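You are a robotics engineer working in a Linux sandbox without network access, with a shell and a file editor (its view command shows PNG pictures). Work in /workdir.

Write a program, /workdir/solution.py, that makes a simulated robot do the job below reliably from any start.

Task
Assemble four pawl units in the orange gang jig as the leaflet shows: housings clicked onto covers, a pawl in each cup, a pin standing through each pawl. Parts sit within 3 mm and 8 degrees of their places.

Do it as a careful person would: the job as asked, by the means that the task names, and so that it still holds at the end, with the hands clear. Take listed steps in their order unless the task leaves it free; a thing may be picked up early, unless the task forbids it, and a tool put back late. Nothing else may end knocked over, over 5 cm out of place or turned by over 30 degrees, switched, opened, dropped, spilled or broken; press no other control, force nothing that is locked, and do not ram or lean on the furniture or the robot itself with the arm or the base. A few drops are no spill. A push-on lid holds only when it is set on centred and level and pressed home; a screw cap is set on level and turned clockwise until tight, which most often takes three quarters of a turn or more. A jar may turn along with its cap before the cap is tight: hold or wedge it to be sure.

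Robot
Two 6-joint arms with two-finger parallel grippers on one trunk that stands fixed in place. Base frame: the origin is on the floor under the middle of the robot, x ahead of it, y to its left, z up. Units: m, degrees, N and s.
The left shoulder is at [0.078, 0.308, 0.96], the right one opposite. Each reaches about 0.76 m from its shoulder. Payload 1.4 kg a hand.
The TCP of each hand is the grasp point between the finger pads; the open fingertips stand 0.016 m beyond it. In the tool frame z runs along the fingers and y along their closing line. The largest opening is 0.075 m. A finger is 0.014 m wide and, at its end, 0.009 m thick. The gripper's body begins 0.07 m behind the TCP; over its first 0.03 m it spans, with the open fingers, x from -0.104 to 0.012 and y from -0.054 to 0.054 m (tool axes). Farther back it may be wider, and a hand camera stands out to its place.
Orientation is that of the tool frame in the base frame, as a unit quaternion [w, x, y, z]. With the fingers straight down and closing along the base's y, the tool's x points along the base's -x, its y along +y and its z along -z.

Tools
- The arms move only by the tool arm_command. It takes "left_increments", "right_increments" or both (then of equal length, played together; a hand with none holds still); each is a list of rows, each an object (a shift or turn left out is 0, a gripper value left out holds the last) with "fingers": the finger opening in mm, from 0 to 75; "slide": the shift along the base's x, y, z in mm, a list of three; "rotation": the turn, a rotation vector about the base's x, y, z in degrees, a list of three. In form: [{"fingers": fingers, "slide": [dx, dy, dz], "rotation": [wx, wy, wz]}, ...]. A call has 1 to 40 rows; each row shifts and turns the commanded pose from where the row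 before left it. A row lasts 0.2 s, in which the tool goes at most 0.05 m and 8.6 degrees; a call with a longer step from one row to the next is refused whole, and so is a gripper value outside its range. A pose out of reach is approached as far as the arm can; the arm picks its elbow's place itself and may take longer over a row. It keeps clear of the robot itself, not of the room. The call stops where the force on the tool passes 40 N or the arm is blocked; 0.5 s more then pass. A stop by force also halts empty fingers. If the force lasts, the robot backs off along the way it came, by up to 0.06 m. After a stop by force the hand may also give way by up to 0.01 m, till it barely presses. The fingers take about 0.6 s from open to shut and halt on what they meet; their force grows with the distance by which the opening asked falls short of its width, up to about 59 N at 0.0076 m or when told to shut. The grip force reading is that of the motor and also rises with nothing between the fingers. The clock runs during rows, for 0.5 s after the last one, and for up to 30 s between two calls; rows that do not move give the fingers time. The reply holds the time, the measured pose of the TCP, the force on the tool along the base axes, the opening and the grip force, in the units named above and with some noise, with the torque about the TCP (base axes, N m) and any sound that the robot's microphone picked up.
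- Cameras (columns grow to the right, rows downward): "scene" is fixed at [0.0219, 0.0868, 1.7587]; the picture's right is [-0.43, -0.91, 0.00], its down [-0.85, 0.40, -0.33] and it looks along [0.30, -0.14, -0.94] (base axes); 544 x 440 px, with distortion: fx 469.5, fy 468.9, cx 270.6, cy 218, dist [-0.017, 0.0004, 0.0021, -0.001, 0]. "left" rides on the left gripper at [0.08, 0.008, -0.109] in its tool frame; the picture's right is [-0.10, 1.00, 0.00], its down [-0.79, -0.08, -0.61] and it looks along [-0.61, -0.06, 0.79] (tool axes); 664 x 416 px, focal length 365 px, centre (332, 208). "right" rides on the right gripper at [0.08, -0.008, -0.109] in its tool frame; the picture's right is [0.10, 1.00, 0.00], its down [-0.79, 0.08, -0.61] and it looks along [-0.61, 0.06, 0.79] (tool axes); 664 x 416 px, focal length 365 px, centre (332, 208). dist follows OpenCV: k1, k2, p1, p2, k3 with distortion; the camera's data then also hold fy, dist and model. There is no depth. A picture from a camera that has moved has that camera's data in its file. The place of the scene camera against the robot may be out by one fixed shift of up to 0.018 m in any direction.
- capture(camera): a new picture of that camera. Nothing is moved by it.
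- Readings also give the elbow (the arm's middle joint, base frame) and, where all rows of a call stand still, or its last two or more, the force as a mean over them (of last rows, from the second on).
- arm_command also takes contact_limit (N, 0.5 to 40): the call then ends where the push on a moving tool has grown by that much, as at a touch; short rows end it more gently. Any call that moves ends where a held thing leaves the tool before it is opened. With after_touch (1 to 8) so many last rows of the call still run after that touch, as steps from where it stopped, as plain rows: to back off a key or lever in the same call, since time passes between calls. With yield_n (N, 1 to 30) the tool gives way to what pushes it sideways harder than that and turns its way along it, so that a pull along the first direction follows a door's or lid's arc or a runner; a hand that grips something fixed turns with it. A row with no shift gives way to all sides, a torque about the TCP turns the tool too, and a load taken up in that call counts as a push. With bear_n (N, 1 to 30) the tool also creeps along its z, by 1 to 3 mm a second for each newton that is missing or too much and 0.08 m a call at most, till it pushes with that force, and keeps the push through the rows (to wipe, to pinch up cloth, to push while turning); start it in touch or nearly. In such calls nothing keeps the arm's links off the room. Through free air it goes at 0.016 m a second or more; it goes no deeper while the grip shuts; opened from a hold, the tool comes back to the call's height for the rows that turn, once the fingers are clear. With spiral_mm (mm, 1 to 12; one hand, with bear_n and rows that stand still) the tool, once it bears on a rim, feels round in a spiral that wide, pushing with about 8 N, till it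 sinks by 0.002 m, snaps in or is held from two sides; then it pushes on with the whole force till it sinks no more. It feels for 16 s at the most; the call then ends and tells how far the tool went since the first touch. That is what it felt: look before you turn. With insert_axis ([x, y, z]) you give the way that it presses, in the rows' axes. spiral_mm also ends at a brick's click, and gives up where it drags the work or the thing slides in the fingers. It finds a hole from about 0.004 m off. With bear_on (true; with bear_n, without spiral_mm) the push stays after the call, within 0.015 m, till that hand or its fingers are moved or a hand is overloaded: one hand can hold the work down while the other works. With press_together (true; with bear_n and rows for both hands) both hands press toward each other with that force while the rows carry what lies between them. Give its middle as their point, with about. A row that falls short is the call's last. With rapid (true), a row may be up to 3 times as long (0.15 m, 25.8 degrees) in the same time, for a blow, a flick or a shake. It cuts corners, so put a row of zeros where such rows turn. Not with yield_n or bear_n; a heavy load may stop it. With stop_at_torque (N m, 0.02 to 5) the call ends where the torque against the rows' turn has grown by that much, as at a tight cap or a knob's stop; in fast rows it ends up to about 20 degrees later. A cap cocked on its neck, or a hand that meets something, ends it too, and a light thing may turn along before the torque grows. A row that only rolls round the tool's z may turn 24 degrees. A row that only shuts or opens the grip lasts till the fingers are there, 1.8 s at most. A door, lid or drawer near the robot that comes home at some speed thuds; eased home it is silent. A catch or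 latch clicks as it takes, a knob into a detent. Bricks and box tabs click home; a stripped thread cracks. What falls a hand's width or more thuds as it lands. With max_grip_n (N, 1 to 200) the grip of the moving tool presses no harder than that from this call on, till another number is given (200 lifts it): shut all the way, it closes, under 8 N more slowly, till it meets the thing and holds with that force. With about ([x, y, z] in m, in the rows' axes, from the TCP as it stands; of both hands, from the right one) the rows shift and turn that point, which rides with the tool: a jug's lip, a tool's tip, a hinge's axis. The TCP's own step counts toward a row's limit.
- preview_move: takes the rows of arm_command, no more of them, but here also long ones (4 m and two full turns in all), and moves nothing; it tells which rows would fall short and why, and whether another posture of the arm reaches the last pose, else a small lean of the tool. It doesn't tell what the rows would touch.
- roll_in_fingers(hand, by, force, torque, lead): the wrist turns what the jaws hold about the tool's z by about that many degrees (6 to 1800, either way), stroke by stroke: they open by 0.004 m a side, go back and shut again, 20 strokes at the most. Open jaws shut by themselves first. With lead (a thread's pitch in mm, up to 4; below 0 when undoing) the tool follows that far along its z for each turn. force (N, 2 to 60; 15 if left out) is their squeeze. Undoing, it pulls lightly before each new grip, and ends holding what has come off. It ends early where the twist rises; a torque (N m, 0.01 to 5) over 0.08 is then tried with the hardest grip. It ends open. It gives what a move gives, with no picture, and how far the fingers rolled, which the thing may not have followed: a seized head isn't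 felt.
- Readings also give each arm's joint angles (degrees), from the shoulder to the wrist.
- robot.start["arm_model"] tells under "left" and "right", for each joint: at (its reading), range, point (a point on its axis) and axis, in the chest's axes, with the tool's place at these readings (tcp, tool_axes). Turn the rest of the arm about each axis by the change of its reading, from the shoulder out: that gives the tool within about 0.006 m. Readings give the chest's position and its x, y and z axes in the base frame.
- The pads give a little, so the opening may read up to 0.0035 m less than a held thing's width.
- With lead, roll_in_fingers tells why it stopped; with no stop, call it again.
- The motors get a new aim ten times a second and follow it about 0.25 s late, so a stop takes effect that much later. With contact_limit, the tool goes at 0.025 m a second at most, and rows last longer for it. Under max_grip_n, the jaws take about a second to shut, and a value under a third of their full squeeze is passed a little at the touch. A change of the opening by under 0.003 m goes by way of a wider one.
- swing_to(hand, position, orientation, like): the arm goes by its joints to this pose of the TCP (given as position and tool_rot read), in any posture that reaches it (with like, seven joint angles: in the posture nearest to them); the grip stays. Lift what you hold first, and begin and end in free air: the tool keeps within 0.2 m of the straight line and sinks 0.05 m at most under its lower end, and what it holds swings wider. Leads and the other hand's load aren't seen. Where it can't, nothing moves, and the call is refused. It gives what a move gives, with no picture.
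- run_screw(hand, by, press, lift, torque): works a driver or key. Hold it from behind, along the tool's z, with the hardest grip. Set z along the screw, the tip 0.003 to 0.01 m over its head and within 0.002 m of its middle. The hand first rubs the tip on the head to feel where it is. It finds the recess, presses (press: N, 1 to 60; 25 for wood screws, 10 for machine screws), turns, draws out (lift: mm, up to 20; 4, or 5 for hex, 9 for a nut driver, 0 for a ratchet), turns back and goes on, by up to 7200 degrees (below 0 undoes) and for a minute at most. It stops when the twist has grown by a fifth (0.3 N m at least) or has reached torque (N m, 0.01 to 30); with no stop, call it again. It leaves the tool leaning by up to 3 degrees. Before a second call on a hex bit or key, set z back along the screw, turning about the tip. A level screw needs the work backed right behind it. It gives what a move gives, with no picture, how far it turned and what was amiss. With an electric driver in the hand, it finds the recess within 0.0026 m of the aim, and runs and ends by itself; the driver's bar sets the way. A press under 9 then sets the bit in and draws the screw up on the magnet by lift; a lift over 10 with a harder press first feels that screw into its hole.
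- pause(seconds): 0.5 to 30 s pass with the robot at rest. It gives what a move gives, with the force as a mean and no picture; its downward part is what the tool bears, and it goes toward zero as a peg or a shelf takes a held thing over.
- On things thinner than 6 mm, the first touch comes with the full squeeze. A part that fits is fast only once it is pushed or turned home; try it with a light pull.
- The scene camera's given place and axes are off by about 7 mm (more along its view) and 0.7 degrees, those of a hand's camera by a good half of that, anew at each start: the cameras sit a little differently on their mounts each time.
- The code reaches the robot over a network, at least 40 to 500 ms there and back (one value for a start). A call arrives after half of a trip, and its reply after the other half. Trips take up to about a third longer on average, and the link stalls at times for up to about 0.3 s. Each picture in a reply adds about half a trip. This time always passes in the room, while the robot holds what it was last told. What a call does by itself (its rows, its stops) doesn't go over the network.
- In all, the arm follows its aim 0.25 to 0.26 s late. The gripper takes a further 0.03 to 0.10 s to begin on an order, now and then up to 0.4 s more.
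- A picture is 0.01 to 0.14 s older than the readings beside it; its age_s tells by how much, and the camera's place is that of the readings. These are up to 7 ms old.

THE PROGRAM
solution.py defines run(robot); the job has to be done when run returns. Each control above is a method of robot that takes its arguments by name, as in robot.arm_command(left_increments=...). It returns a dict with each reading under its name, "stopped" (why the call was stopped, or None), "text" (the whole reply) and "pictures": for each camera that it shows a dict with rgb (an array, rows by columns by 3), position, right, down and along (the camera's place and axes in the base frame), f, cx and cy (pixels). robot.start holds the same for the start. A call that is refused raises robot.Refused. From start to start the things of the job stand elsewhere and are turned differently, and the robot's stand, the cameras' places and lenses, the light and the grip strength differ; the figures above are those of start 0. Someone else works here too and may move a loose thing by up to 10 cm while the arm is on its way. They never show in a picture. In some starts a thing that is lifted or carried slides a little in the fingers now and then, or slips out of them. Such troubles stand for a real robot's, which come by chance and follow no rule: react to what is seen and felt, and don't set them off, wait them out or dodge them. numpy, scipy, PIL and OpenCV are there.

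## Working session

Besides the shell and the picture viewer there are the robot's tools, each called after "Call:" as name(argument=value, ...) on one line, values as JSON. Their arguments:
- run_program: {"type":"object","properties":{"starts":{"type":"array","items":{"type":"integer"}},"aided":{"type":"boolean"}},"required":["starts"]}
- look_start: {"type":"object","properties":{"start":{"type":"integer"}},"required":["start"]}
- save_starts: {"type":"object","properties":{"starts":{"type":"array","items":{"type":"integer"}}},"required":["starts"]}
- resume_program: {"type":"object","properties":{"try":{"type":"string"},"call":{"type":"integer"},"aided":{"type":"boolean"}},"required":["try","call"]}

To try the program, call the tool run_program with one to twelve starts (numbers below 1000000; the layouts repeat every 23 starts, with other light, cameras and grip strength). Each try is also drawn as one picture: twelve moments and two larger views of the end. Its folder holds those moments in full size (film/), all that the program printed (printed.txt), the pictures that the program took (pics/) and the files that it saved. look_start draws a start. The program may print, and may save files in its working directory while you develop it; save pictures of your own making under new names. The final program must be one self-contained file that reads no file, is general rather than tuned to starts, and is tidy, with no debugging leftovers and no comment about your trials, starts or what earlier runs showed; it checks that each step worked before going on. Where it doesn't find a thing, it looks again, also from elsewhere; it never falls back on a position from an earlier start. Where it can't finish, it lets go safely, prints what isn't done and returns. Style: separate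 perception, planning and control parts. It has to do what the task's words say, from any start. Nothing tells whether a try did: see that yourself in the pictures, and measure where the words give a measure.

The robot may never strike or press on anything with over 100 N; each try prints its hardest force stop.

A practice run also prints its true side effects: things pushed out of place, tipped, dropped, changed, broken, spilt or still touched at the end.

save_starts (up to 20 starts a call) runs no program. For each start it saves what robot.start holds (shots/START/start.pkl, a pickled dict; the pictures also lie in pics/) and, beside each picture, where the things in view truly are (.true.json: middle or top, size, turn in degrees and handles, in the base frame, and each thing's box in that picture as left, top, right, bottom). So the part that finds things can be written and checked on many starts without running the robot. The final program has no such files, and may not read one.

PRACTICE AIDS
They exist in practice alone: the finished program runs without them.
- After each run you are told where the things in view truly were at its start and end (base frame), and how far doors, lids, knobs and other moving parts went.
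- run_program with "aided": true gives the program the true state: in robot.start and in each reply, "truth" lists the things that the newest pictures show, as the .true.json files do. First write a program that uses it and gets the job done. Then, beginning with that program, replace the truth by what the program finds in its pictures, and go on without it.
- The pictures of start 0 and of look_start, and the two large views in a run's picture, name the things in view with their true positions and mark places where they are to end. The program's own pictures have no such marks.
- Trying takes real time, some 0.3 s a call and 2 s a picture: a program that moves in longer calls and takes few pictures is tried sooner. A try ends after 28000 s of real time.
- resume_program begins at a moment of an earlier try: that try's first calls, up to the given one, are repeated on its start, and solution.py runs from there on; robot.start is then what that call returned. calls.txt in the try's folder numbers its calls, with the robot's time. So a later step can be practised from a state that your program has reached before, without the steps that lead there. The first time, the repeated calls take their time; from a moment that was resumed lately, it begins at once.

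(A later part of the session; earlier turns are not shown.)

```bash
cd /workdir && cat src/d_track.py
```

```text
# ============================================================================
# Perception
# ============================================================================

# Weights of red, green and blue; the least of their sums falls off toward the outside of each kind of edge.
CUES = {"white": [(0.1, 0.45, 0.45)], "orange": [(1, 0, 0)], "blue": [(0, 0, 1)], "dark": [(-0.2, -0.4, -0.4)],
        "grey": [(0.5, 0, -1), (-1, 0, 0.5)], "on orange": [(-1, 0, 0)], "any": [(0.33, 0.33, 0.33)],
        "neutral": [(1, 0, -1), (-1, 0, 1)]}


class Values:
    """Estimated numbers."""

    def __init__(self, values):
        self.values = np.array(values, float)
        self.size = self.values.size

    def nudge(self, change):
        self.values = self.values + change.reshape(self.values.shape)


class Placed:
    """Something with an estimated pose."""

    size = 6

    def __init__(self, frame):
        self.pose = frame

    def nudge(self, change):
        self.pose = self.pose @ from_twist(change)


class Body(Placed):
    """A thing of known shape. While a hand carries it, its pose is given in that camera's axes.

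    A `loose` one may be moved by others, a `buried` one is out of sight, and `misses` counts the
    latest pictures in a row that should have shown it and did not.
    """

    buried, misses = False, 0

    def __init__(self, kind, frame, carrier=None):
        super().__init__(frame)
        self.kind, self.shape, self.carrier, self.loose = kind, shape_of(kind), carrier, kind in PARTS

    @property
    def small(self):
        return self.shape.radius < 20

    @property
    def middle(self):
        return apply(self.pose, self.shape.middle)


class Belief:
    """One joint Gaussian over the errors of all that is estimated."""

    def __init__(self):
        self.nodes, self.cov = [], np.zeros((0, 0))

    def span(self, *nodes):
        starts = dict(zip(self.nodes, np.cumsum([0] + [node.size for node in self.nodes])))
        return np.concatenate([starts[node] + np.arange(node.size) for node in nodes])

    def of(self, *nodes):
        span = self.span(*nodes)
        return self.cov[np.ix_(span, span)]

    def tie(self, node, noise, parents=()):
        """Makes a node's error the sum of noise and of its parents' errors, each through a matrix."""
        if node not in self.nodes:
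            self.nodes.append(node)
            self.cov = np.pad(self.cov, (0, node.size))
        rows, own = np.zeros((node.size, len(self.cov))), self.span(node)
        for parent, matrix in parents:
            rows[:, self.span(parent)] += matrix
        cross = rows @ self.cov
        self.cov[own], self.cov[:, own] = cross, cross.T
        self.cov[np.ix_(own, own)] = cross @ rows.T + noise

    def loosen(self, node, noise):
        self.tie(node, noise, [(node, np.eye(node.size))])

    def drop(self, node):
        own = self.span(node)
        self.cov = np.delete(np.delete(self.cov, own, 0), own, 1)
        self.nodes.remove(node)

    def update(self, nodes, information, pull):
        """Takes in a measurement of some nodes, given in information form."""
        span = self.span(*nodes)
        gain = self.cov[:, span] @ np.linalg.inv(np.eye(len(span)) + information @ self.of(*nodes))
        self.cov = self.cov - gain @ information @ self.cov[span]
        self.cov = (self.cov + self.cov.T) / 2
        nudge_all(self.nodes, gain @ pull)

    def measure(self, nodes, rows, residuals, deviations):
        weighted = np.transpose(rows) / np.square(deviations)
        self.update(nodes, weighted @ rows, weighted @ residuals)


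def nudge_all(nodes, change):
    for node, part in zip(nodes, np.split(change, np.cumsum([node.size for node in nodes]))):
        node.nudge(part)


def camera_pose(picture):
    return pose(1000 * np.asarray(picture["position"], float),
                orthogonal(np.c_[picture["right"], picture["down"], picture["along"]]))


def tool_pose(reply, side):
    return pose(1000 * np.asarray(reply[side + "_position"], float),
                Rotation.from_quat(np.roll(reply[side + "_tool_rot"], -1)).as_matrix())


class Rig:
    """Where a hand and its camera truly are, given what the motors read.

    Each link is off its motor by an offset, a sag under load, a share of the gear's play and a
    remainder that wanders as the arm moves. Every picture refines these, and also the `bloom`:
    by how many pixels this camera shows each kind of edge too far out.
    """

    PLAY = 0.145 * DEG
    WANDER = np.array([0.08, 0.1, 0.1, 0.15, 0.15, 0.15]) * DEG

    def __init__(self, belief, start, side):
        self.belief, self.side, self.chain = belief, side, Chain(start, side)
        self.outward = np.sign(self.chain.points[0, 1])
        self.mount = inv(tool_pose(start, side)) @ camera_pose(start["pictures"][side])
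        self.hand = Body("hand", inv(self.mount), side)
        self.errors = Values([np.zeros(6), np.zeros(6), (1, 0, 0, 0, 0.7, 0.7), np.zeros(6)])
        self.table, self.bloom = Values([740.0]), Values(np.zeros(len(CUES)))
        self.joints, self.play = self.chain.posture(tool_pose(start, side)), np.zeros(6)
        self.held, self.sureness = None, 0.0
        deviations = np.r_[np.full(6, 2 * DEG), np.full(6, 0.3 * DEG), np.full(6, 0.3), self.WANDER]
        belief.tie(self.errors, np.diag(deviations ** 2))
        belief.tie(self.table, np.diag([12.0 ** 2]))
        belief.tie(self.bloom, 0.35 ** 2 * np.eye(len(CUES)))
        lever = adjoint(self.mount)
        belief.tie(self.hand, lever @ spread(4.5, 0.4) @ lever.T)
        self.open_to(1000 * start[side + "_width"])

    def open_to(self, width):
        self.width, self.hand.shape = width, shape_of("hand").opened(width)

    def follow(self, read_tool):
        joints = self.chain.posture(read_tool)
        travel = np.abs(joints - self.joints) / DEG
        self.joints, self.play = joints, self.play_at(joints)
        self.unsettle(np.exp(-travel / 3 - np.linalg.norm(travel) / 40))

    def unsettle(self, kept):
        """Forgets all but a share of what is known of the wandering remainder."""
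        scale = np.r_[np.ones(18), np.broadcast_to(kept, 6)]
        self.errors.values = self.errors.values * scale.reshape(4, 6)
        noise = np.r_[np.zeros(18), self.WANDER ** 2] * (1 - scale ** 2)
        self.belief.tie(self.errors, np.diag(noise), [(self.errors, np.diag(scale))])

    def play_at(self, joints):
        return np.clip(self.play - (joints - self.joints), -self.PLAY, self.PLAY)

    def causes(self, joints):
        return np.array([np.ones(6), self.chain.loads(joints), self.play_at(joints), np.ones(6)])

    def links(self, joints):
        return joints + (self.errors.values * self.causes(joints)).sum(0)

    def tool(self, joints=None):
        return raised(self.chain.forward(self.links(self.joints if joints is None else joints)),
                      -self.table.values[0])

    def camera(self):
        return self.tool() @ inv(self.hand.pose)

    def camera_parents(self):
        """How the camera's pose hangs on what is estimated."""
        links = self.links(self.joints)
        points, axes = self.chain.screws(links)
        to_camera = adjoint(self.hand.pose @ inv(self.chain.forward(links)))
        by_link = to_camera @ np.c_[np.cross(points, axes), axes].T
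        return [(self.errors, np.hstack([by_link * cause for cause in self.causes(self.joints)])),
                (self.table, -to_camera[:, 2:3]), (self.hand, -adjoint(self.hand.pose))]

    def rough_postures(self, tools):
        """What the motors would read with the hand at many poses, to within a degree."""
        return self.chain.inverse(raised(tools, self.table.values[0])) + self.joints - self.links(self.joints)

    def rough_tools(self, postures):
        return raised(self.chain.forward(postures - self.joints + self.links(self.joints)), -self.table.values[0])

    def posture(self, tool):
        """What the motors will read once the hand has gone from here to this pose."""
        links, joints = self.chain.posture(raised(tool, self.table.values[0])), self.joints
        for _ in range(12):
            joints = joints + links - self.links(joints)
        return joints


def sample(image, pixels):
    pixels = np.asarray(pixels, np.float32)
    return cv2.remap(image, pixels[..., 0], pixels[..., 1], cv2.INTER_LINEAR, borderMode=cv2.BORDER_REPLICATE)


def ramp(values, low, high):
    return np.clip((values - low) / (high - low), 0, 1)


class View(Placed):
    """One picture of a hand's camera, with that camera's estimated pose."""

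    def __init__(self, picture, rig):
        super().__init__(rig.camera())
        self.rig, self.rgb = rig, np.asarray(picture["rgb"], np.float32)
        self.focal = float(picture["f"])
        self.centre = np.array([picture["cx"], picture["cy"]], float) - 0.5
        self.limit = np.array([self.rgb.shape[1] - 1, 0.76 * self.rgb.shape[0]])
        self.clear = np.ones(self.rgb.shape[:2], bool)
        self.images, self.scores = {}, {}

    def pixels(self, points):
        """Projects points that are given in the camera's axes."""
        return points[..., :2] / np.maximum(points[..., 2:], 1) * self.focal + self.centre

    def project(self, points):
        return self.pixels(apply(inv(self.pose), points))

    def inside(self, pixels, margin=0):
        """Whether pixels lie in the part of the picture that the palm leaves free."""
        return np.all((pixels >= margin) & (pixels <= self.limit - margin), axis=-1)

    def shows(self, pixels):
        column, row = np.moveaxis(np.clip(pixels, 0, self.limit).astype(int), -1, 0)
        return self.inside(pixels, 2) & self.clear[row, column]

    def to_camera(self, body):
        return body.pose if body.carrier else inv(self.pose) @ body.pose

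    def mask_out(self, bodies):
        """Notes which pixels the hand and its load cover."""
        covered = np.zeros(self.rgb.shape[:2], np.uint8)
        for body in bodies:
            for corners in body.shape.lumps():
                outline = np.clip(self.pixels(apply(body.pose, corners)), -3000, 3000)
                cv2.fillConvexPoly(covered, cv2.convexHull(np.round(outline).astype(np.int32)), 1)
        self.clear = cv2.dilate(covered, np.ones((9, 9), np.uint8)) == 0

    def cue(self, name, blur=0):
        """A grey picture in which the named material is brighter than what lies around it."""
        if (name, blur) not in self.images:
            self.images[name, blur] = cv2.GaussianBlur(self.cue(name), (0, 0), blur) if blur \
                else np.min([self.rgb @ weights for weights in np.float32(CUES[name])], axis=0)
        return self.images[name, blur]

    def material(self, name):
        """A picture that steps up by about one where the named material begins."""
        if (name, "material") not in self.images:
            colours = cv2.GaussianBlur(self.rgb, (0, 0), 0.7) + 4
            red, green, blue = np.moveaxis(colours, -1, 0)
            if name == "orange":
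                image = ramp(red / green, 1.25, 1.5) * ramp(red, 35, 60)
            elif name == "white":
                image = np.log(np.maximum(colours.min(-1), 50))
            elif name == "blue":
                table = (green > 1.2 * red) & (blue > 0.95 * green) & (blue < 1.4 * green) & (green > 40)
                cast = np.median((blue / green)[table]) if table.any() else 1.15
                image = ramp(blue / green / cast, 1.08, 1.22) * ramp(blue, 45, 70)
            else:
                tint = np.clip(np.maximum(blue - 0.75 * red, red - 1.2 * blue), 0, 120)
                around = cv2.morphologyEx(tint, cv2.MORPH_CLOSE, np.ones((55, 55), np.uint8))
                image = ramp(tint / (around + 1), 0.36, 0.22) * ramp(red / blue, 1.9, 1.6) * ramp(blue, 140, 100)
            self.images[name, "material"] = image.astype(np.float32)
        return self.images[name, "material"]


def hidden(view, points, bodies, beyond=False):
    """Whether bodies lie in front of points (in the camera's axes), or anywhere on their sight lines."""
    distance = np.linalg.norm(points, axis=1)
    rays = points / distance[:, None]
    blocked = np.zeros(len(points), bool)
    for body in bodies:
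        frame = view.to_camera(body)
        middle, back = apply(frame, body.shape.middle), inv(frame)
        open_rays = np.nonzero(~blocked & (middle @ middle - (rays @ middle) ** 2 < body.shape.radius ** 2))[0]
        if len(open_rays):
            blocked[open_rays] = body.shape.blocks(back[:3, 3], rays[open_rays] @ back[:3, :3].T,
                                                   np.inf if beyond else distance[open_rays])
    return blocked


class Edges:
    """The edge samples of one body that a view shows, about one to three pixels."""

    def __init__(self, view, body, others):
        self.view, self.body = view, body
        shape, frame = body.shape, view.to_camera(body)
        back = frame[:3, :3].T
        points, first, second = apply(frame, shape.points), shape.first @ back, shape.second @ back
        facing_first, facing_second = (first * points).sum(1) < 0, (second * points).sum(1) < 0
        across = np.cross(unit(points), shape.tangents @ back)
        extent = np.linalg.norm(across, axis=1) * shape.length * view.focal / np.maximum(points[:, 2], 1)
        usable = np.where(shape.rim, facing_second, facing_first != facing_second)
        usable &= (points[:, 2] > 15) & view.inside(view.pixels(points), 4)
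        index = np.nonzero(usable)[0]
        index = index[np.diff(np.r_[0, np.cumsum(extent[index])] // (1.5 if body.small else 3)) > 0]
        points, rim, across = points[index], shape.rim[index, None], unit(across[index])
        flank = np.where(rim, shape.first[index] * (1, 1, 0) @ back, first[index] + second[index])
        across *= np.sign((across * flank).sum(1))[:, None]
        lift = 1.3 * shape.voxel
        outer = points + lift * np.where(rim, unit(flank) / 2 + second[index], across)
        keep = ~hidden(view, outer - lift / 2 * unit(points), [body])
        keep[keep] = ~hidden(view, outer[keep] - 1.5 * unit(points[keep]), others)
        if shape.shade:
            beside, outline = points + np.maximum(1.5 * lift, 0.004 * points[:, 2:]) * across, keep & ~rim[:, 0]
            alike = [other for other in (body, *others) if other.shape.shade == shape.shade]
            keep[outline] = ~hidden(view, beside[outline], alike, beyond=True)
        if keep.any() and not body.carrier:
            keep[keep] = view.shows(view.pixels(points[keep]))
        self.index, self.across = index[keep], across[keep] @ back.T
        self.extent = np.maximum(extent[self.index], 1.5 if body.small else 3)
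        self.cues = shape.cues[self.index]
        self.project()

    def project(self):
        """Projects the samples anew; `rows` gives their shift in pixels per twist of the body and bloom."""
        view, shape, frame = self.view, self.body.shape, self.view.to_camera(self.body)
        rotation = frame[:3, :3]
        local = shape.points[self.index]
        points = apply(frame, local)
        self.pixels, self.depth = view.pixels(points), points[:, 2]
        along = view.pixels(points + 0.1 * shape.tangents[self.index] @ rotation.T) - self.pixels
        outward = view.pixels(points + 0.1 * self.across @ rotation.T) - self.pixels
        normals = unit(along[:, ::-1] * (1, -1))
        self.normals = normals * np.where((normals * outward).sum(1) < 0, -1, 1)[:, None]
        scaled = self.normals * view.focal / points[:, 2:]
        by_point = np.c_[scaled, -(scaled * points[:, :2]).sum(1) / self.depth] @ rotation
        self.rows = np.c_[by_point, np.cross(local, by_point), self.cues[:, None] == np.array(list(CUES))]
        self.pixels += (self.rows[:, 6:] @ view.rig.bloom.values)[:, None] * self.normals

    def greys(self, pixels, blur=0):
        """Each sample's cue at a row of pixels."""
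        greys = np.zeros(pixels.shape[:2], np.float32)
        for cue in set(self.cues):
            greys[self.cues == cue] = sample(self.view.cue(cue, blur), pixels[self.cues == cue])
        return greys

    def slide(self, deviation):
        """Offsets along the normals after the one shift of the whole outline that suits the picture best."""
        steps = np.linspace(-3, 3, 2 * int(min(2 * deviation, 16)) + 1) * deviation
        shifts = grid(steps, steps)
        gain = np.median(self.depth) / self.depth
        blur = 1 if deviation < 10 else 2
        pixels = self.pixels[:, None] + gain[:, None, None] * shifts
        inner, outer = (self.greys(pixels + k * blur * self.normals[:, None], blur) for k in (-1.5, 1.5))
        step = np.clip(8 * (inner - outer) / (np.abs(inner) + np.abs(outer) + 50), -1, 1)
        step[self.cues == "any"] = np.abs(step[self.cues == "any"]) / 2
        merit = self.extent @ step / self.extent.sum() - 0.012 * (shifts ** 2).sum(1) / deviation ** 2
        return gain * (self.normals @ shifts[merit.argmax()]), np.full(len(gain), ramp(merit.max(), 0.1, 0.5))

    def search(self, reach):
        """Offset in pixels along the normal, and strength, of the likeliest edge at each sample."""
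        reach = np.broadcast_to(reach, len(self.index))[:, None]
        half = int(2 * reach.max()) + 6
        offsets = np.arange(-half, half + 1) * 0.5
        line = self.pixels[:, None] + offsets[:, None] * self.normals[:, None]
        sideways = (self.normals[:, ::-1] * (1, -1) * np.minimum(self.extent / 3, 1.5)[:, None])[:, None]
        profile = sum(self.greys(line + k * sideways) for k in (-1, 0, 1)) / 3
        slope = -2 * ndimage.gaussian_filter1d(profile, 1.2, axis=1, order=1)
        slope[self.cues == "any"] = np.abs(slope[self.cues == "any"])
        contrast = slope / (np.abs(ndimage.gaussian_filter1d(profile, 3, axis=1)) + 25)
        peak = (slope >= np.roll(slope, 1, 1)) & (slope > np.roll(slope, -1, 1)) & (np.abs(offsets) <= reach)
        merit = (peak & self.view.inside(line, 1)) * np.sqrt(np.clip(contrast, 0, 0.4)) \
            * np.exp(-(offsets / reach) ** 2)
        rows, best = np.arange(len(line)), np.clip(merit.argmax(1), 1, 2 * half - 1)
        before, at, after = (slope[rows, best + k] for k in (-1, 0, 1))
        fine = np.clip((before - after) / np.minimum(before - 2 * at + after, -1e-6) / 2, -1, 1)
        return offsets[best] + fine / 2, ramp(contrast[rows, best], 0.025, 0.095) * (merit[rows, best] > 0)

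    def agreement(self):
        """The length of edge, in pixels, that the picture bears out, and the length that it should."""
        offsets, strength = self.search(2.0)
        return np.array([np.minimum(1, 2 * strength) * np.exp(-(offsets / 1.2) ** 2) @ self.extent,
                         self.extent.sum()])


class Fit:
    """Trial poses for views and bodies, under which the bodies' edges lie on the pictures'.

    `shares` tells for each body how much of its visible edge was found, `lengths` how long that edge is.
    """

    REACHES = (9, 7, 5, 3.5, 2.5, 2, 2)

    def __init__(self, scene, views, bodies):
        self.belief = scene.belief
        self.nodes = [*views, *bodies, *dict.fromkeys(view.rig.bloom for view in views)]
        self.prior = self.belief.of(*self.nodes)
        self.state = np.zeros(len(self.prior))
        self.information, self.pull = np.zeros_like(self.prior), np.zeros(len(self.prior))
        saved, edges = [dict(vars(node)) for node in self.nodes], []
        for step, reach in enumerate(self.REACHES):
            if step in (0, 3):
                edges = [Edges(view, body, scene.others(view, body)) for view in views for body in bodies]
                edges = [edge for edge in edges if len(edge.index) >= 6]
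            self._solve([self._measure(edge, reach, slide=step == 0) for edge in edges], reach)
            self._restore(saved)
            nudge_all(self.nodes, self.state)
            for edge in edges:
                edge.project()
        totals = {body: sum((e.agreement() for e in edges if e.body is body), np.zeros(2)) for body in bodies}
        self.lengths = {body: length for body, (_, length) in totals.items()}
        self.shares = {body: found / max(length, 1) for body, (found, length) in totals.items()}
        self.poses = {body: body.pose for body in bodies}
        self._restore(saved)

    def _restore(self, saved):
        for node, fields in zip(self.nodes, saved):
            vars(node).update(fields)

    def _measure(self, edges, reach, slide):
        starts = dict(zip(self.nodes, np.cumsum([0] + [node.size for node in self.nodes])))
        link = np.zeros((6 + len(CUES), len(self.state)))
        link[:6, starts[edges.body] + np.arange(6)] = np.eye(6)
        link[6:, starts[edges.view.rig.bloom] + np.arange(len(CUES))] = np.eye(len(CUES))
        if not edges.body.carrier:
            link[:6, starts[edges.view] + np.arange(6)] = -adjoint(inv(edges.view.to_camera(edges.body)))
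        deviations = np.sqrt(np.abs((edges.rows @ (link @ self.prior @ link.T) * edges.rows).sum(1)))
        typical = np.percentile(deviations, 70)
        offsets, strength = edges.slide(min(typical, 20)) if slide and typical > 2 \
            else edges.search(np.clip(3 * deviations, 2.5, max(reach, 2.5)))
        weights = strength * edges.extent / 3 / max(1.0, edges.extent.sum() / 600) ** 0.5
        pixel = np.median(edges.depth) / edges.view.focal
        slop = np.diag(np.r_[[pixel] * 3, [pixel / edges.body.shape.radius] * 3, np.ones(len(CUES))] ** 2) / 16
        return link, edges.rows, offsets + edges.rows @ link @ self.state, weights, slop, slide and typical > 2

    def _solve(self, measurements, reach):
        """Robust least squares; `slop` keeps any one outline from counting as exact."""
        for scale in reach * np.array([0.6, 0.4, 0.3, 0.25]):
            self.information, self.pull = np.zeros_like(self.prior), np.zeros(len(self.prior))
            for link, rows, offsets, weights, slop, slid in measurements:
                misfit = (offsets - rows @ link @ self.state) / scale * (not slid)
                weighted = rows.T * (weights / (1 + misfit ** 2) ** 2 / max(0.5, reach / 4) ** 2)
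                soft = link.T @ np.linalg.inv(np.eye(len(link)) + weighted @ rows @ slop * (100 if slid else 1))
                self.information += soft @ weighted @ rows @ link
                self.pull += soft @ weighted @ offsets
            self.state = self.prior @ np.linalg.solve(np.eye(len(self.state)) + self.information @ self.prior,
                                                      self.pull)

    def commit(self):
        self.belief.update(self.nodes, self.information, self.pull)
```

```bash
cd /workdir && cat src/e_scene.py src/f_small.py
```

```text
class Scene:
    """All that is known of the table and of the two hands."""

    def __init__(self, start):
        self.belief, self.bodies, self.views = Belief(), [], []
        self.rigs = {side: Rig(self.belief, start, side) for side in SIDES}

    def all(self, *kinds):
        return [body for body in self.bodies if body.kind in kinds]

    def one(self, kind):
        return next(iter(self.all(kind)), None)

    def standing(self):
        return [body for body in self.bodies if not body.carrier]

    def others(self, view, body):
        """The bodies that may hide this one in a view."""
        if not body.carrier:
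            return [other for other in self.standing() if other is not body and other.kind != "leaflet"]
        return [other for other in (view.rig.hand, view.rig.held) if other not in (body, None)]

    def put(self, body, frame, noise, parents=()):
        """Gives a body a new pose, whose error hangs on those of the parents."""
        body.pose = frame
        self.belief.tie(body, noise, parents)
        if body not in self.bodies:
            self.bodies.append(body)

    def put_on(self, body, support, relative, noise):
        self.put(body, support.pose @ relative, noise, [(support, adjoint(inv(relative)))])

    def put_seen(self, body, frame, view, noise):
        """Enters a body at the height of `frame` on the sight line from a view."""
        to_world = np.kron(np.eye(2), frame[:3, :3])
        ray = frame[:3, 3] - view.pose[:3, 3]
        level = np.diag([1.0, 1, 1, 0, 0, 1])
        level[:3, 2] -= ray / ray[2]
        self.put(body, frame, to_world.T @ noise @ to_world,
                 [(view, to_world.T @ level @ to_world @ adjoint(inv(frame) @ view.pose))])

    def forget(self, body):
        self.bodies.remove(body)
        self.belief.drop(body)

    def bench(self):
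        """The near right and far left corner of the bench; a cautious guess while the rack is unknown."""
        rack = self.one("rack")
        return np.add(BENCH, rack.pose[:2, 3]) if rack else np.array([(300, -450), (900, 450)])

    def grab(self, rig, body):
        """Moves a body into the hand that has closed on it, and so centred it between the pads."""
        frame = inv(rig.camera()) @ body.pose
        parents = [(node, -adjoint(inv(frame)) @ matrix) for node, matrix in rig.camera_parents()]
        self.put(body, frame, np.zeros((6, 6)), [(body, np.eye(6)), *parents])
        body.carrier, rig.held, rig.sureness = rig.side, body, 1.0
        self.stir(rig, (0.3, 2, 0.2), (2, 1.5, 2.5))
        self.belief.loosen(body, spread(0, (0, 0, 4 * (body.kind == "pawl"))))
        in_hand = inv(rig.hand.pose) @ body.pose
        closing, pinch = in_hand[1, :3], np.array(PINCHES[body.kind])
        rows = np.array([np.r_[closing, np.cross(pinch, closing)], np.r_[0, 0, 0, np.cross(UP, closing)]])
        self.belief.measure([body, rig.hand], np.c_[rows, -rows @ adjoint(inv(in_hand))],
                            -np.array([apply(in_hand, pinch)[1], closing[2]]), (0.2, 0.8 * DEG))

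    def stir(self, rig, shift, angle):
        """Allows that the held body has moved by so much, in the tool's axes, about where it is pinched."""
        body = rig.held
        lever = adjoint(pose(PINCHES[body.kind], (inv(body.pose) @ rig.hand.pose)[:3, :3]))
        self.belief.loosen(body, lever @ spread(shift, angle) @ lever.T)

    def let_go(self, rig, shift, angle):
        """Leaves the held body where the hand has it, give or take so much."""
        body, rig.held = rig.held, None
        parents = [(node, adjoint(inv(body.pose)) @ matrix) for node, matrix in rig.camera_parents()]
        self.put(body, rig.camera() @ body.pose, spread(shift, angle), [(body, np.eye(6)), *parents])
        body.carrier = None

    def observe(self, side, picture):
        """Takes a picture in: first the fingers or what they hold, then all that stands in view."""
        rig = self.rigs[side]
        rig.follow(camera_pose(picture) @ inv(rig.mount))
        view = View(picture, rig)
        self.belief.tie(view, spread(0.1, 0.02), rig.camera_parents())
        self.views.append(view)
        if len(self.views) > 16:
            self.belief.drop(self.views.pop(0))
        if rig.held:
            self.track_load(view)
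        else:
            self.track(view, [rig.hand])
        view.mask_out([body for body in (rig.hand, rig.held) if body])
        self.track(view, [body for body in self.standing() if worth_tracking(view, body)])
        return view

    def track(self, view, bodies):
        """Fits bodies to a view, leaving out those that the picture doesn't bear out."""
        while bodies:
            fit = Fit(self, [view], bodies)
            view.scores.update({body: (fit.shares[body], fit.lengths[body]) for body in bodies})
            kept = [body for body in bodies if fit.shares[body] > (0.4 if body.loose else 0.25)]
            if not any(fit.lengths[body] for body in bodies if body not in kept):
                fit.commit()
                break
            bodies = kept
        for body, (share, length) in view.scores.items():
            if length > (50 if body.small else 130):
                body.misses = body.misses + 1 if share < 0.35 else 0

    def track_load(self, view):
        """Fits what the hand holds; where that fits badly, tries whether it has slid or turned in the fingers."""
        rig, body = view.rig, view.rig.held
        start, cov, pinch = body.pose, self.belief.cov.copy(), pose(PINCHES[body.kind])
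        closing = (inv(start) @ rig.hand.pose)[:3, 1]

        def tried(shift, spin=0, swing=0):
            body.pose, self.belief.cov = start, cov.copy()
            self.stir(rig, (shift, shift / 8, shift), (shift, 4 * shift, shift))
            body.pose = start @ pinch @ pose(rotation=rot(swing * DEG * closing) @ turn(UP, spin * DEG)) @ inv(pinch)
            self.belief.loosen(body, spread(0, (0, 0, 5 * shift * (body.kind == "pawl"))))
            fit = Fit(self, [view], [body])
            return fit.shares[body] - shift / 20 - abs(swing) / 300, fit, body.pose, self.belief.cov

        trials = [tried(0)]
        if trials[0][0] < 0.9 * rig.sureness:
            trials.append(tried(0.7))
        if max(trial[0] for trial in trials) < max(0.75 * rig.sureness, 0.45):
            spins = range(-45, 46, 15) if body.kind == "pawl" else [0]
            trials += [tried(1.5, spin, swing) for spin, swing in grid(spins, (-16, 0, 16))]
        length = trials[0][1].lengths[body]
        _, fit, frame, best_cov = max(trials, key=lambda trial: trial[0] * min(trial[1].lengths[body], length))
        view.scores[body] = fit.shares[body], fit.lengths[body]
        body.pose, self.belief.cov = start, cov
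        if fit.shares[body] > 0.45:
            body.pose, self.belief.cov = frame, best_cov
            fit.commit()
            rig.sureness = (rig.sureness + fit.shares[body]) / 2

    def adopt(self, views, guesses, least_share, least_length):
        """Enters the best of some guesses (kind, pose, noise) at one new body, if the views bear it out."""
        def tried(kind, frame, noise):
            body = Body(kind, frame)
            self.put_seen(body, frame, views[-1], noise)
            return body, Fit(self, views, [body])

        merits = []
        for guess in guesses:
            body, fit = tried(*guess)
            good = fit.shares[body] > least_share and fit.lengths[body] > least_length
            merits.append(good * fit.shares[body] * fit.lengths[body] ** 0.25)
            self.forget(body)
        if max(merits, default=0) == 0:
            return None
        body, fit = tried(*guesses[np.argmax(merits)])
        fit.commit()
        views[-1].scores[body] = fit.shares[body], fit.lengths[body]
        return body


def worth_tracking(view, body):
    middle = apply(inv(view.pose), body.middle)
    reach = 260 if body.small else 520
    return body.kind != "leaflet" and not body.buried and 20 < middle[2] and np.linalg.norm(middle) < reach + body.shape.radius \
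        and view.inside(view.pixels(middle), -body.shape.radius * view.focal / middle[2])


def outline_field(views, material, height, cell):
    """The directions in which a material begins, on a level plane, and the plane's points."""
    xs, ys = np.arange(130, 860, cell), np.arange(-680, 680, cell)
    points = np.stack([*np.meshgrid(xs, ys, indexing="ij"), np.full((len(xs), len(ys)), height)], -1)
    total, count = 0, 0
    for view in views:
        pixels = view.project(points)
        seen = view.shows(pixels) & (np.linalg.norm(points - view.pose[:3, 3], axis=-1) < 640)
        level = sample(view.material(material), pixels)
        slope = np.stack([ndimage.gaussian_filter(level, 1.2, order=order) for order in ((1, 0), (0, 1))], -1)
        total = total + slope / (np.linalg.norm(slope, axis=-1, keepdims=True) + 0.04) * seen[..., None]
        count = count + seen
    return (total / np.maximum(count, 1)[..., None]).astype(np.float32), points


def find_outlines(views, kind, material, height, cell, yaws, least):
    """Yields places where the pictures show a shape's outline, best first, each as its likeliest poses."""
    field, points = outline_field(views, material, height, cell)
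    shape = shape_of(kind)
    rim = shape.rim & (shape.cues == material) & (np.abs(shape.points[:, 2] - height) < 7)
    half = int(np.linalg.norm(shape.points[rim, :2], axis=1).max() / cell) + 2
    padded, scores = np.pad(field, ((half, half), (half, half), (0, 0))), []
    for rotation in turn(UP, yaws * DEG):
        stencil = np.zeros((2 * half + 1, 2 * half + 1, 2), np.float32)
        cells = np.round(shape.points[rim] @ rotation[:2].T / cell).astype(int) + half
        np.add.at(stencil, tuple(cells.T), -shape.first[rim] @ rotation[:2].T * shape.length[rim, None])
        scores.append(cv2.matchTemplate(padded, stencil, cv2.TM_CCORR) / shape.length[rim].sum())
    scores = np.array(scores)
    for _ in range(6):
        if scores.max() < least:
            return
        place = np.unravel_index(scores.argmax(), scores.shape)[1:]
        near = np.linalg.norm(points - points[place], axis=-1) < 45
        local, frames = scores[:, near], []
        for _ in range(2):
            k, cell_index = np.unravel_index(local.argmax(), local.shape)
            frames.append(flat_pose(*points[near][cell_index, :2], 0, yaws[k]))
            local[np.abs((yaws - yaws[k] + 180) % 360 - 180) < 25] = -1
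        scores[:, near] = -1
        yield frames


def is_taken(scene, point, margin):
    """Whether a point on the table lies near the middle of a known shell, or under a fixture."""
    return any(np.linalg.norm((body.middle - point)[:2]) < 45 for body in scene.all("cover", "housing")
               if not body.carrier) or \
        any(body.shape.distance(apply(inv(body.pose), point)) < margin
            for body in scene.all("jig", "strip", "rack", "leaflet"))


def discover(scene, view):
    """Looks in one view for the fixtures, covers and housings that are still unknown."""
    def on_table(shift, angle):
        return spread((shift, shift, 0.2), (0.15, 0.15, angle))

    if not scene.one("jig"):
        for frames in find_outlines([view], "jig", "orange", PLATE, 6, np.arange(-45, 45, 5), 0.4):
            guesses = [("jig", frames[0] @ flat_pose(0, 0, 0, yaw), on_table(6, 3)) for yaw in (0, 90, 180, 270)]
            if scene.adopt([view], guesses, 0.6, 900):
                break
    if not (scene.one("strip") and scene.one("rack")):
        for frames in find_outlines([view], "strip", "blue", 7, 3, np.arange(-90, 90, 4), 0.55):
            if not is_taken(scene, frames[0][:3, 3], 30):
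                scene.adopt([view], [(kind, frames[0], on_table(4, 3)) for kind in ("strip", "rack")
                                     if not scene.one(kind)], 0.6, 200)
    if len(scene.all("cover", "housing")) < 2 * len(STATIONS):
        for like, height, least in (("cover", 17, 0.55), ("housing", 9, 0.3)):
            for frames in find_outlines([view], like, "white", height, 2.5, np.arange(-180, 180, 10), least):
                if not is_taken(scene, frames[0][:3, 3], 15):
                    scene.adopt([view], [(kind, frame, on_table(4, 6))
                                         for kind in ("cover", "housing") for frame in frames], 0.65, 130)


def discover_leaflet(scene, views):
    for frames in find_outlines(views, "leaflet", "white", 1, 5, np.arange(-30, 31, 3), 0.35):
        if frames[0][0, 3] > 450:
            scene.put(Body("leaflet", frames[0]), frames[0], spread(5, 2))
            return


def dark_spots(scene, views, centre, reach):
    """Points around `centre` that look dark in every view that shows them, likeliest first."""
    points = np.stack(np.meshgrid(*(centre[k] + np.arange(-reach, reach, 2.0) for k in (0, 1)),
                                  centre[2] + np.arange(-6, 11, 4), indexing="ij"), -1)
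    points = points.reshape(len(points), -1, 3)
    votes, count = 0, 0
    for view in views:
        pixels = view.project(points)
        seen = view.shows(pixels)
        votes = votes + seen * np.log(sample(cv2.GaussianBlur(view.material("grey"), (0, 0), 5), pixels) + 0.05)
        count = count + seen
    darkness = np.exp(votes / np.maximum(count, 1)) * (count >= 2)
    points, darkness = points[darkness > 0.45], darkness[darkness > 0.45]
    for body in scene.standing():
        local = apply(inv(body.pose), points)
        if body.kind in ("strip", "rack"):
            darkness[np.hypot(local[:, 0] - BOLT[0], np.abs(local[:, 1]) - BOLT[1]) < 5] = 0
        else:
            distances = body.shape.distance(local)
            darkness *= (distances > (5 if body.kind == "pawl" else 1)) * np.where(distances < 12, 0.6, 1)
    while darkness.any():
        spot = points[darkness.argmax()]
        darkness[np.linalg.norm(points - spot, axis=1) < 9] = 0
        yield spot


def tangent_planes(view, spot):
    """Outward normals of the planes through the camera that touch the dark blob at a spot."""
    centre, radius = view.project(spot), 14 * view.focal / apply(inv(view.pose), spot)[2]
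    rows, columns = np.indices(view.clear.shape)
    near = np.hypot(columns - centre[0], rows - centre[1]) < radius
    labels = ndimage.label(near & view.clear & (view.material("grey") > 0.5))[0]
    label = view.shows(centre) and labels[int(centre[1]), int(centre[0])]
    if not label:
        return np.zeros((0, 3))
    blob, directions = np.argwhere(labels == label)[:, ::-1], circle(0, 0, 1)
    touches = blob[(blob @ directions.T).argmax(0)] + 0.5 * directions
    normals = np.c_[directions, -((touches - view.centre) * directions).sum(1) / view.focal]
    return unit(normals[view.shows(touches + 2 * directions)]) @ view.pose[:3, :3].T


@functools.cache
def all_rotations():
    heights = np.linspace(1, -1, 330)
    leans = turn(UP, 2.39996 * np.arange(330)) @ turn(LEFT, np.arccos(heights))
    return (leans[:, None] @ turn(UP, np.arange(0, 360, 10) * DEG)).reshape(-1, 3, 3)


def pawl_poses(views, spot, count=7):
    """The distinct poses of a pawl whose silhouettes best fill the dark blobs at a spot."""
    planes = [tangent_planes(view, spot) for view in views]
    if sum(len(normals) > 10 for normals in planes) < 2:
        return []
    normals = np.vstack(planes)
    levels = np.concatenate([own @ (view.pose[:3, 3] - spot) for own, view in zip(planes, views)])
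    rotations, corners = all_rotations(), shape_of("pawl").corners
    corners = corners[ConvexHull(corners).vertices]
    gaps = levels - functools.reduce(np.maximum, (rotations @ corner @ normals.T for corner in corners))
    rows, weights = np.c_[normals, np.ones(len(normals))], np.ones_like(gaps)
    for _ in range(3):
        normal_matrix = (weights @ (rows[:, :, None] * rows[:, None]).reshape(-1, 16)).reshape(-1, 4, 4)
        shifts = np.linalg.solve(normal_matrix + np.diag([0.01, 0.01, 0.01, 5]), ((weights * gaps) @ rows)[..., None])
        weights = 1 / (1 + (gaps - shifts[..., 0] @ rows.T) ** 2 / 0.5)
    merit, frames = weights.mean(1), []
    while len(frames) < count and merit.max() > 0.55:
        best = merit.argmax()
        frames.append(pose(spot + shifts[best, :3, 0], rotations[best]))
        merit[(rotations * rotations[best]).sum((1, 2)) > 1 + 2 * np.cos(30 * DEG)] = 0
    return frames


def discover_pawls(scene, views, centre, reach):
    """Enters the unknown pawls that some close views show around a point."""
    found = []
    for spot in itertools.islice(dark_spots(scene, views, centre, reach), 14):
        if len(scene.all("pawl")) >= len(STATIONS) or any(np.linalg.norm(p.middle - spot) < 11 for p in found):
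            continue
        rough = scene.adopt(views, [("pawl", frame, spread(1, 7)) for frame in pawl_poses(views, spot)], 0.45, 100)
        if rough:
            scene.forget(rough)
            pawl = scene.adopt(views, [("pawl", rough.pose @ flat_pose(0, 0, 0, spin), spread(0.8, 7))
                                       for spin in (0, 120, 240)], 0.7, 100)
            if pawl and any(np.linalg.norm(p.middle - pawl.middle) < 6 for p in scene.all("pawl") if p is not pawl):
                scene.forget(pawl)
            elif pawl:
                settle_flat(scene, pawl)
                found.append(pawl)
    return found


def dropped_poses(kind, frame, seat):
    """Groups of guesses, likelier first, at how a part has come to rest that was let go at `frame` over its seat."""
    relative = inv(seat) @ frame
    x, y, yaw = *relative[:2, 3], yaw_of(relative)
    leans = [turn(UP, way * DEG) @ turn(LEFT, lean * DEG) @ turn(UP, (yaw - way) * DEG)
             for way, lean in grid(range(0, 360, 30), (16, 33))]
    if kind == "pawl":
        corners = shape_of(kind).corners
        groups = [[flat_pose(x / 2, y / 2, 0, yaw + spin) for spin in (0, -14, 14)],
                  [flat_pose(0, 0, 0, yaw + spin) for spin in range(0, 360, 20)]
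                  + [pose(-2 * lean[:, 2] * (1, 1, 0) - (corners @ lean[2]).min() * UP, lean) for lean in leans]]
    elif kind == "pin":
        floor = SEATS["pawl"] - SEATS["pin"]
        groups = [[np.eye(4), flat_pose(x, y, floor)], [pose(floor * UP - 6 * lean[:, 2] * (1, 1, 0), lean) for lean in leans]]
    else:
        groups = [[relative, np.eye(4)], [flat_pose(x, y, z, yaw + spin) for z, spin in grid((0, 6, 12, 20), (-12, 0, 12))]]
    return [seat @ np.array(group) for group in groups]


def settle_flat(scene, body):
    """Takes a body that looks nearly level to be level, and one that is nearly on the table to be on it."""
    if tilt_of(body.pose) < 9:
        up = body.pose[2, :3]
        scene.belief.measure([body], np.eye(6)[3:5], np.cross(UP, up)[:2], np.full(2, DEG))
        if abs(body.pose[2, 3]) < 2:
            scene.belief.measure([body], np.r_[up, 0, 0, 0][None], -body.pose[2:3, 3], [0.15])
```

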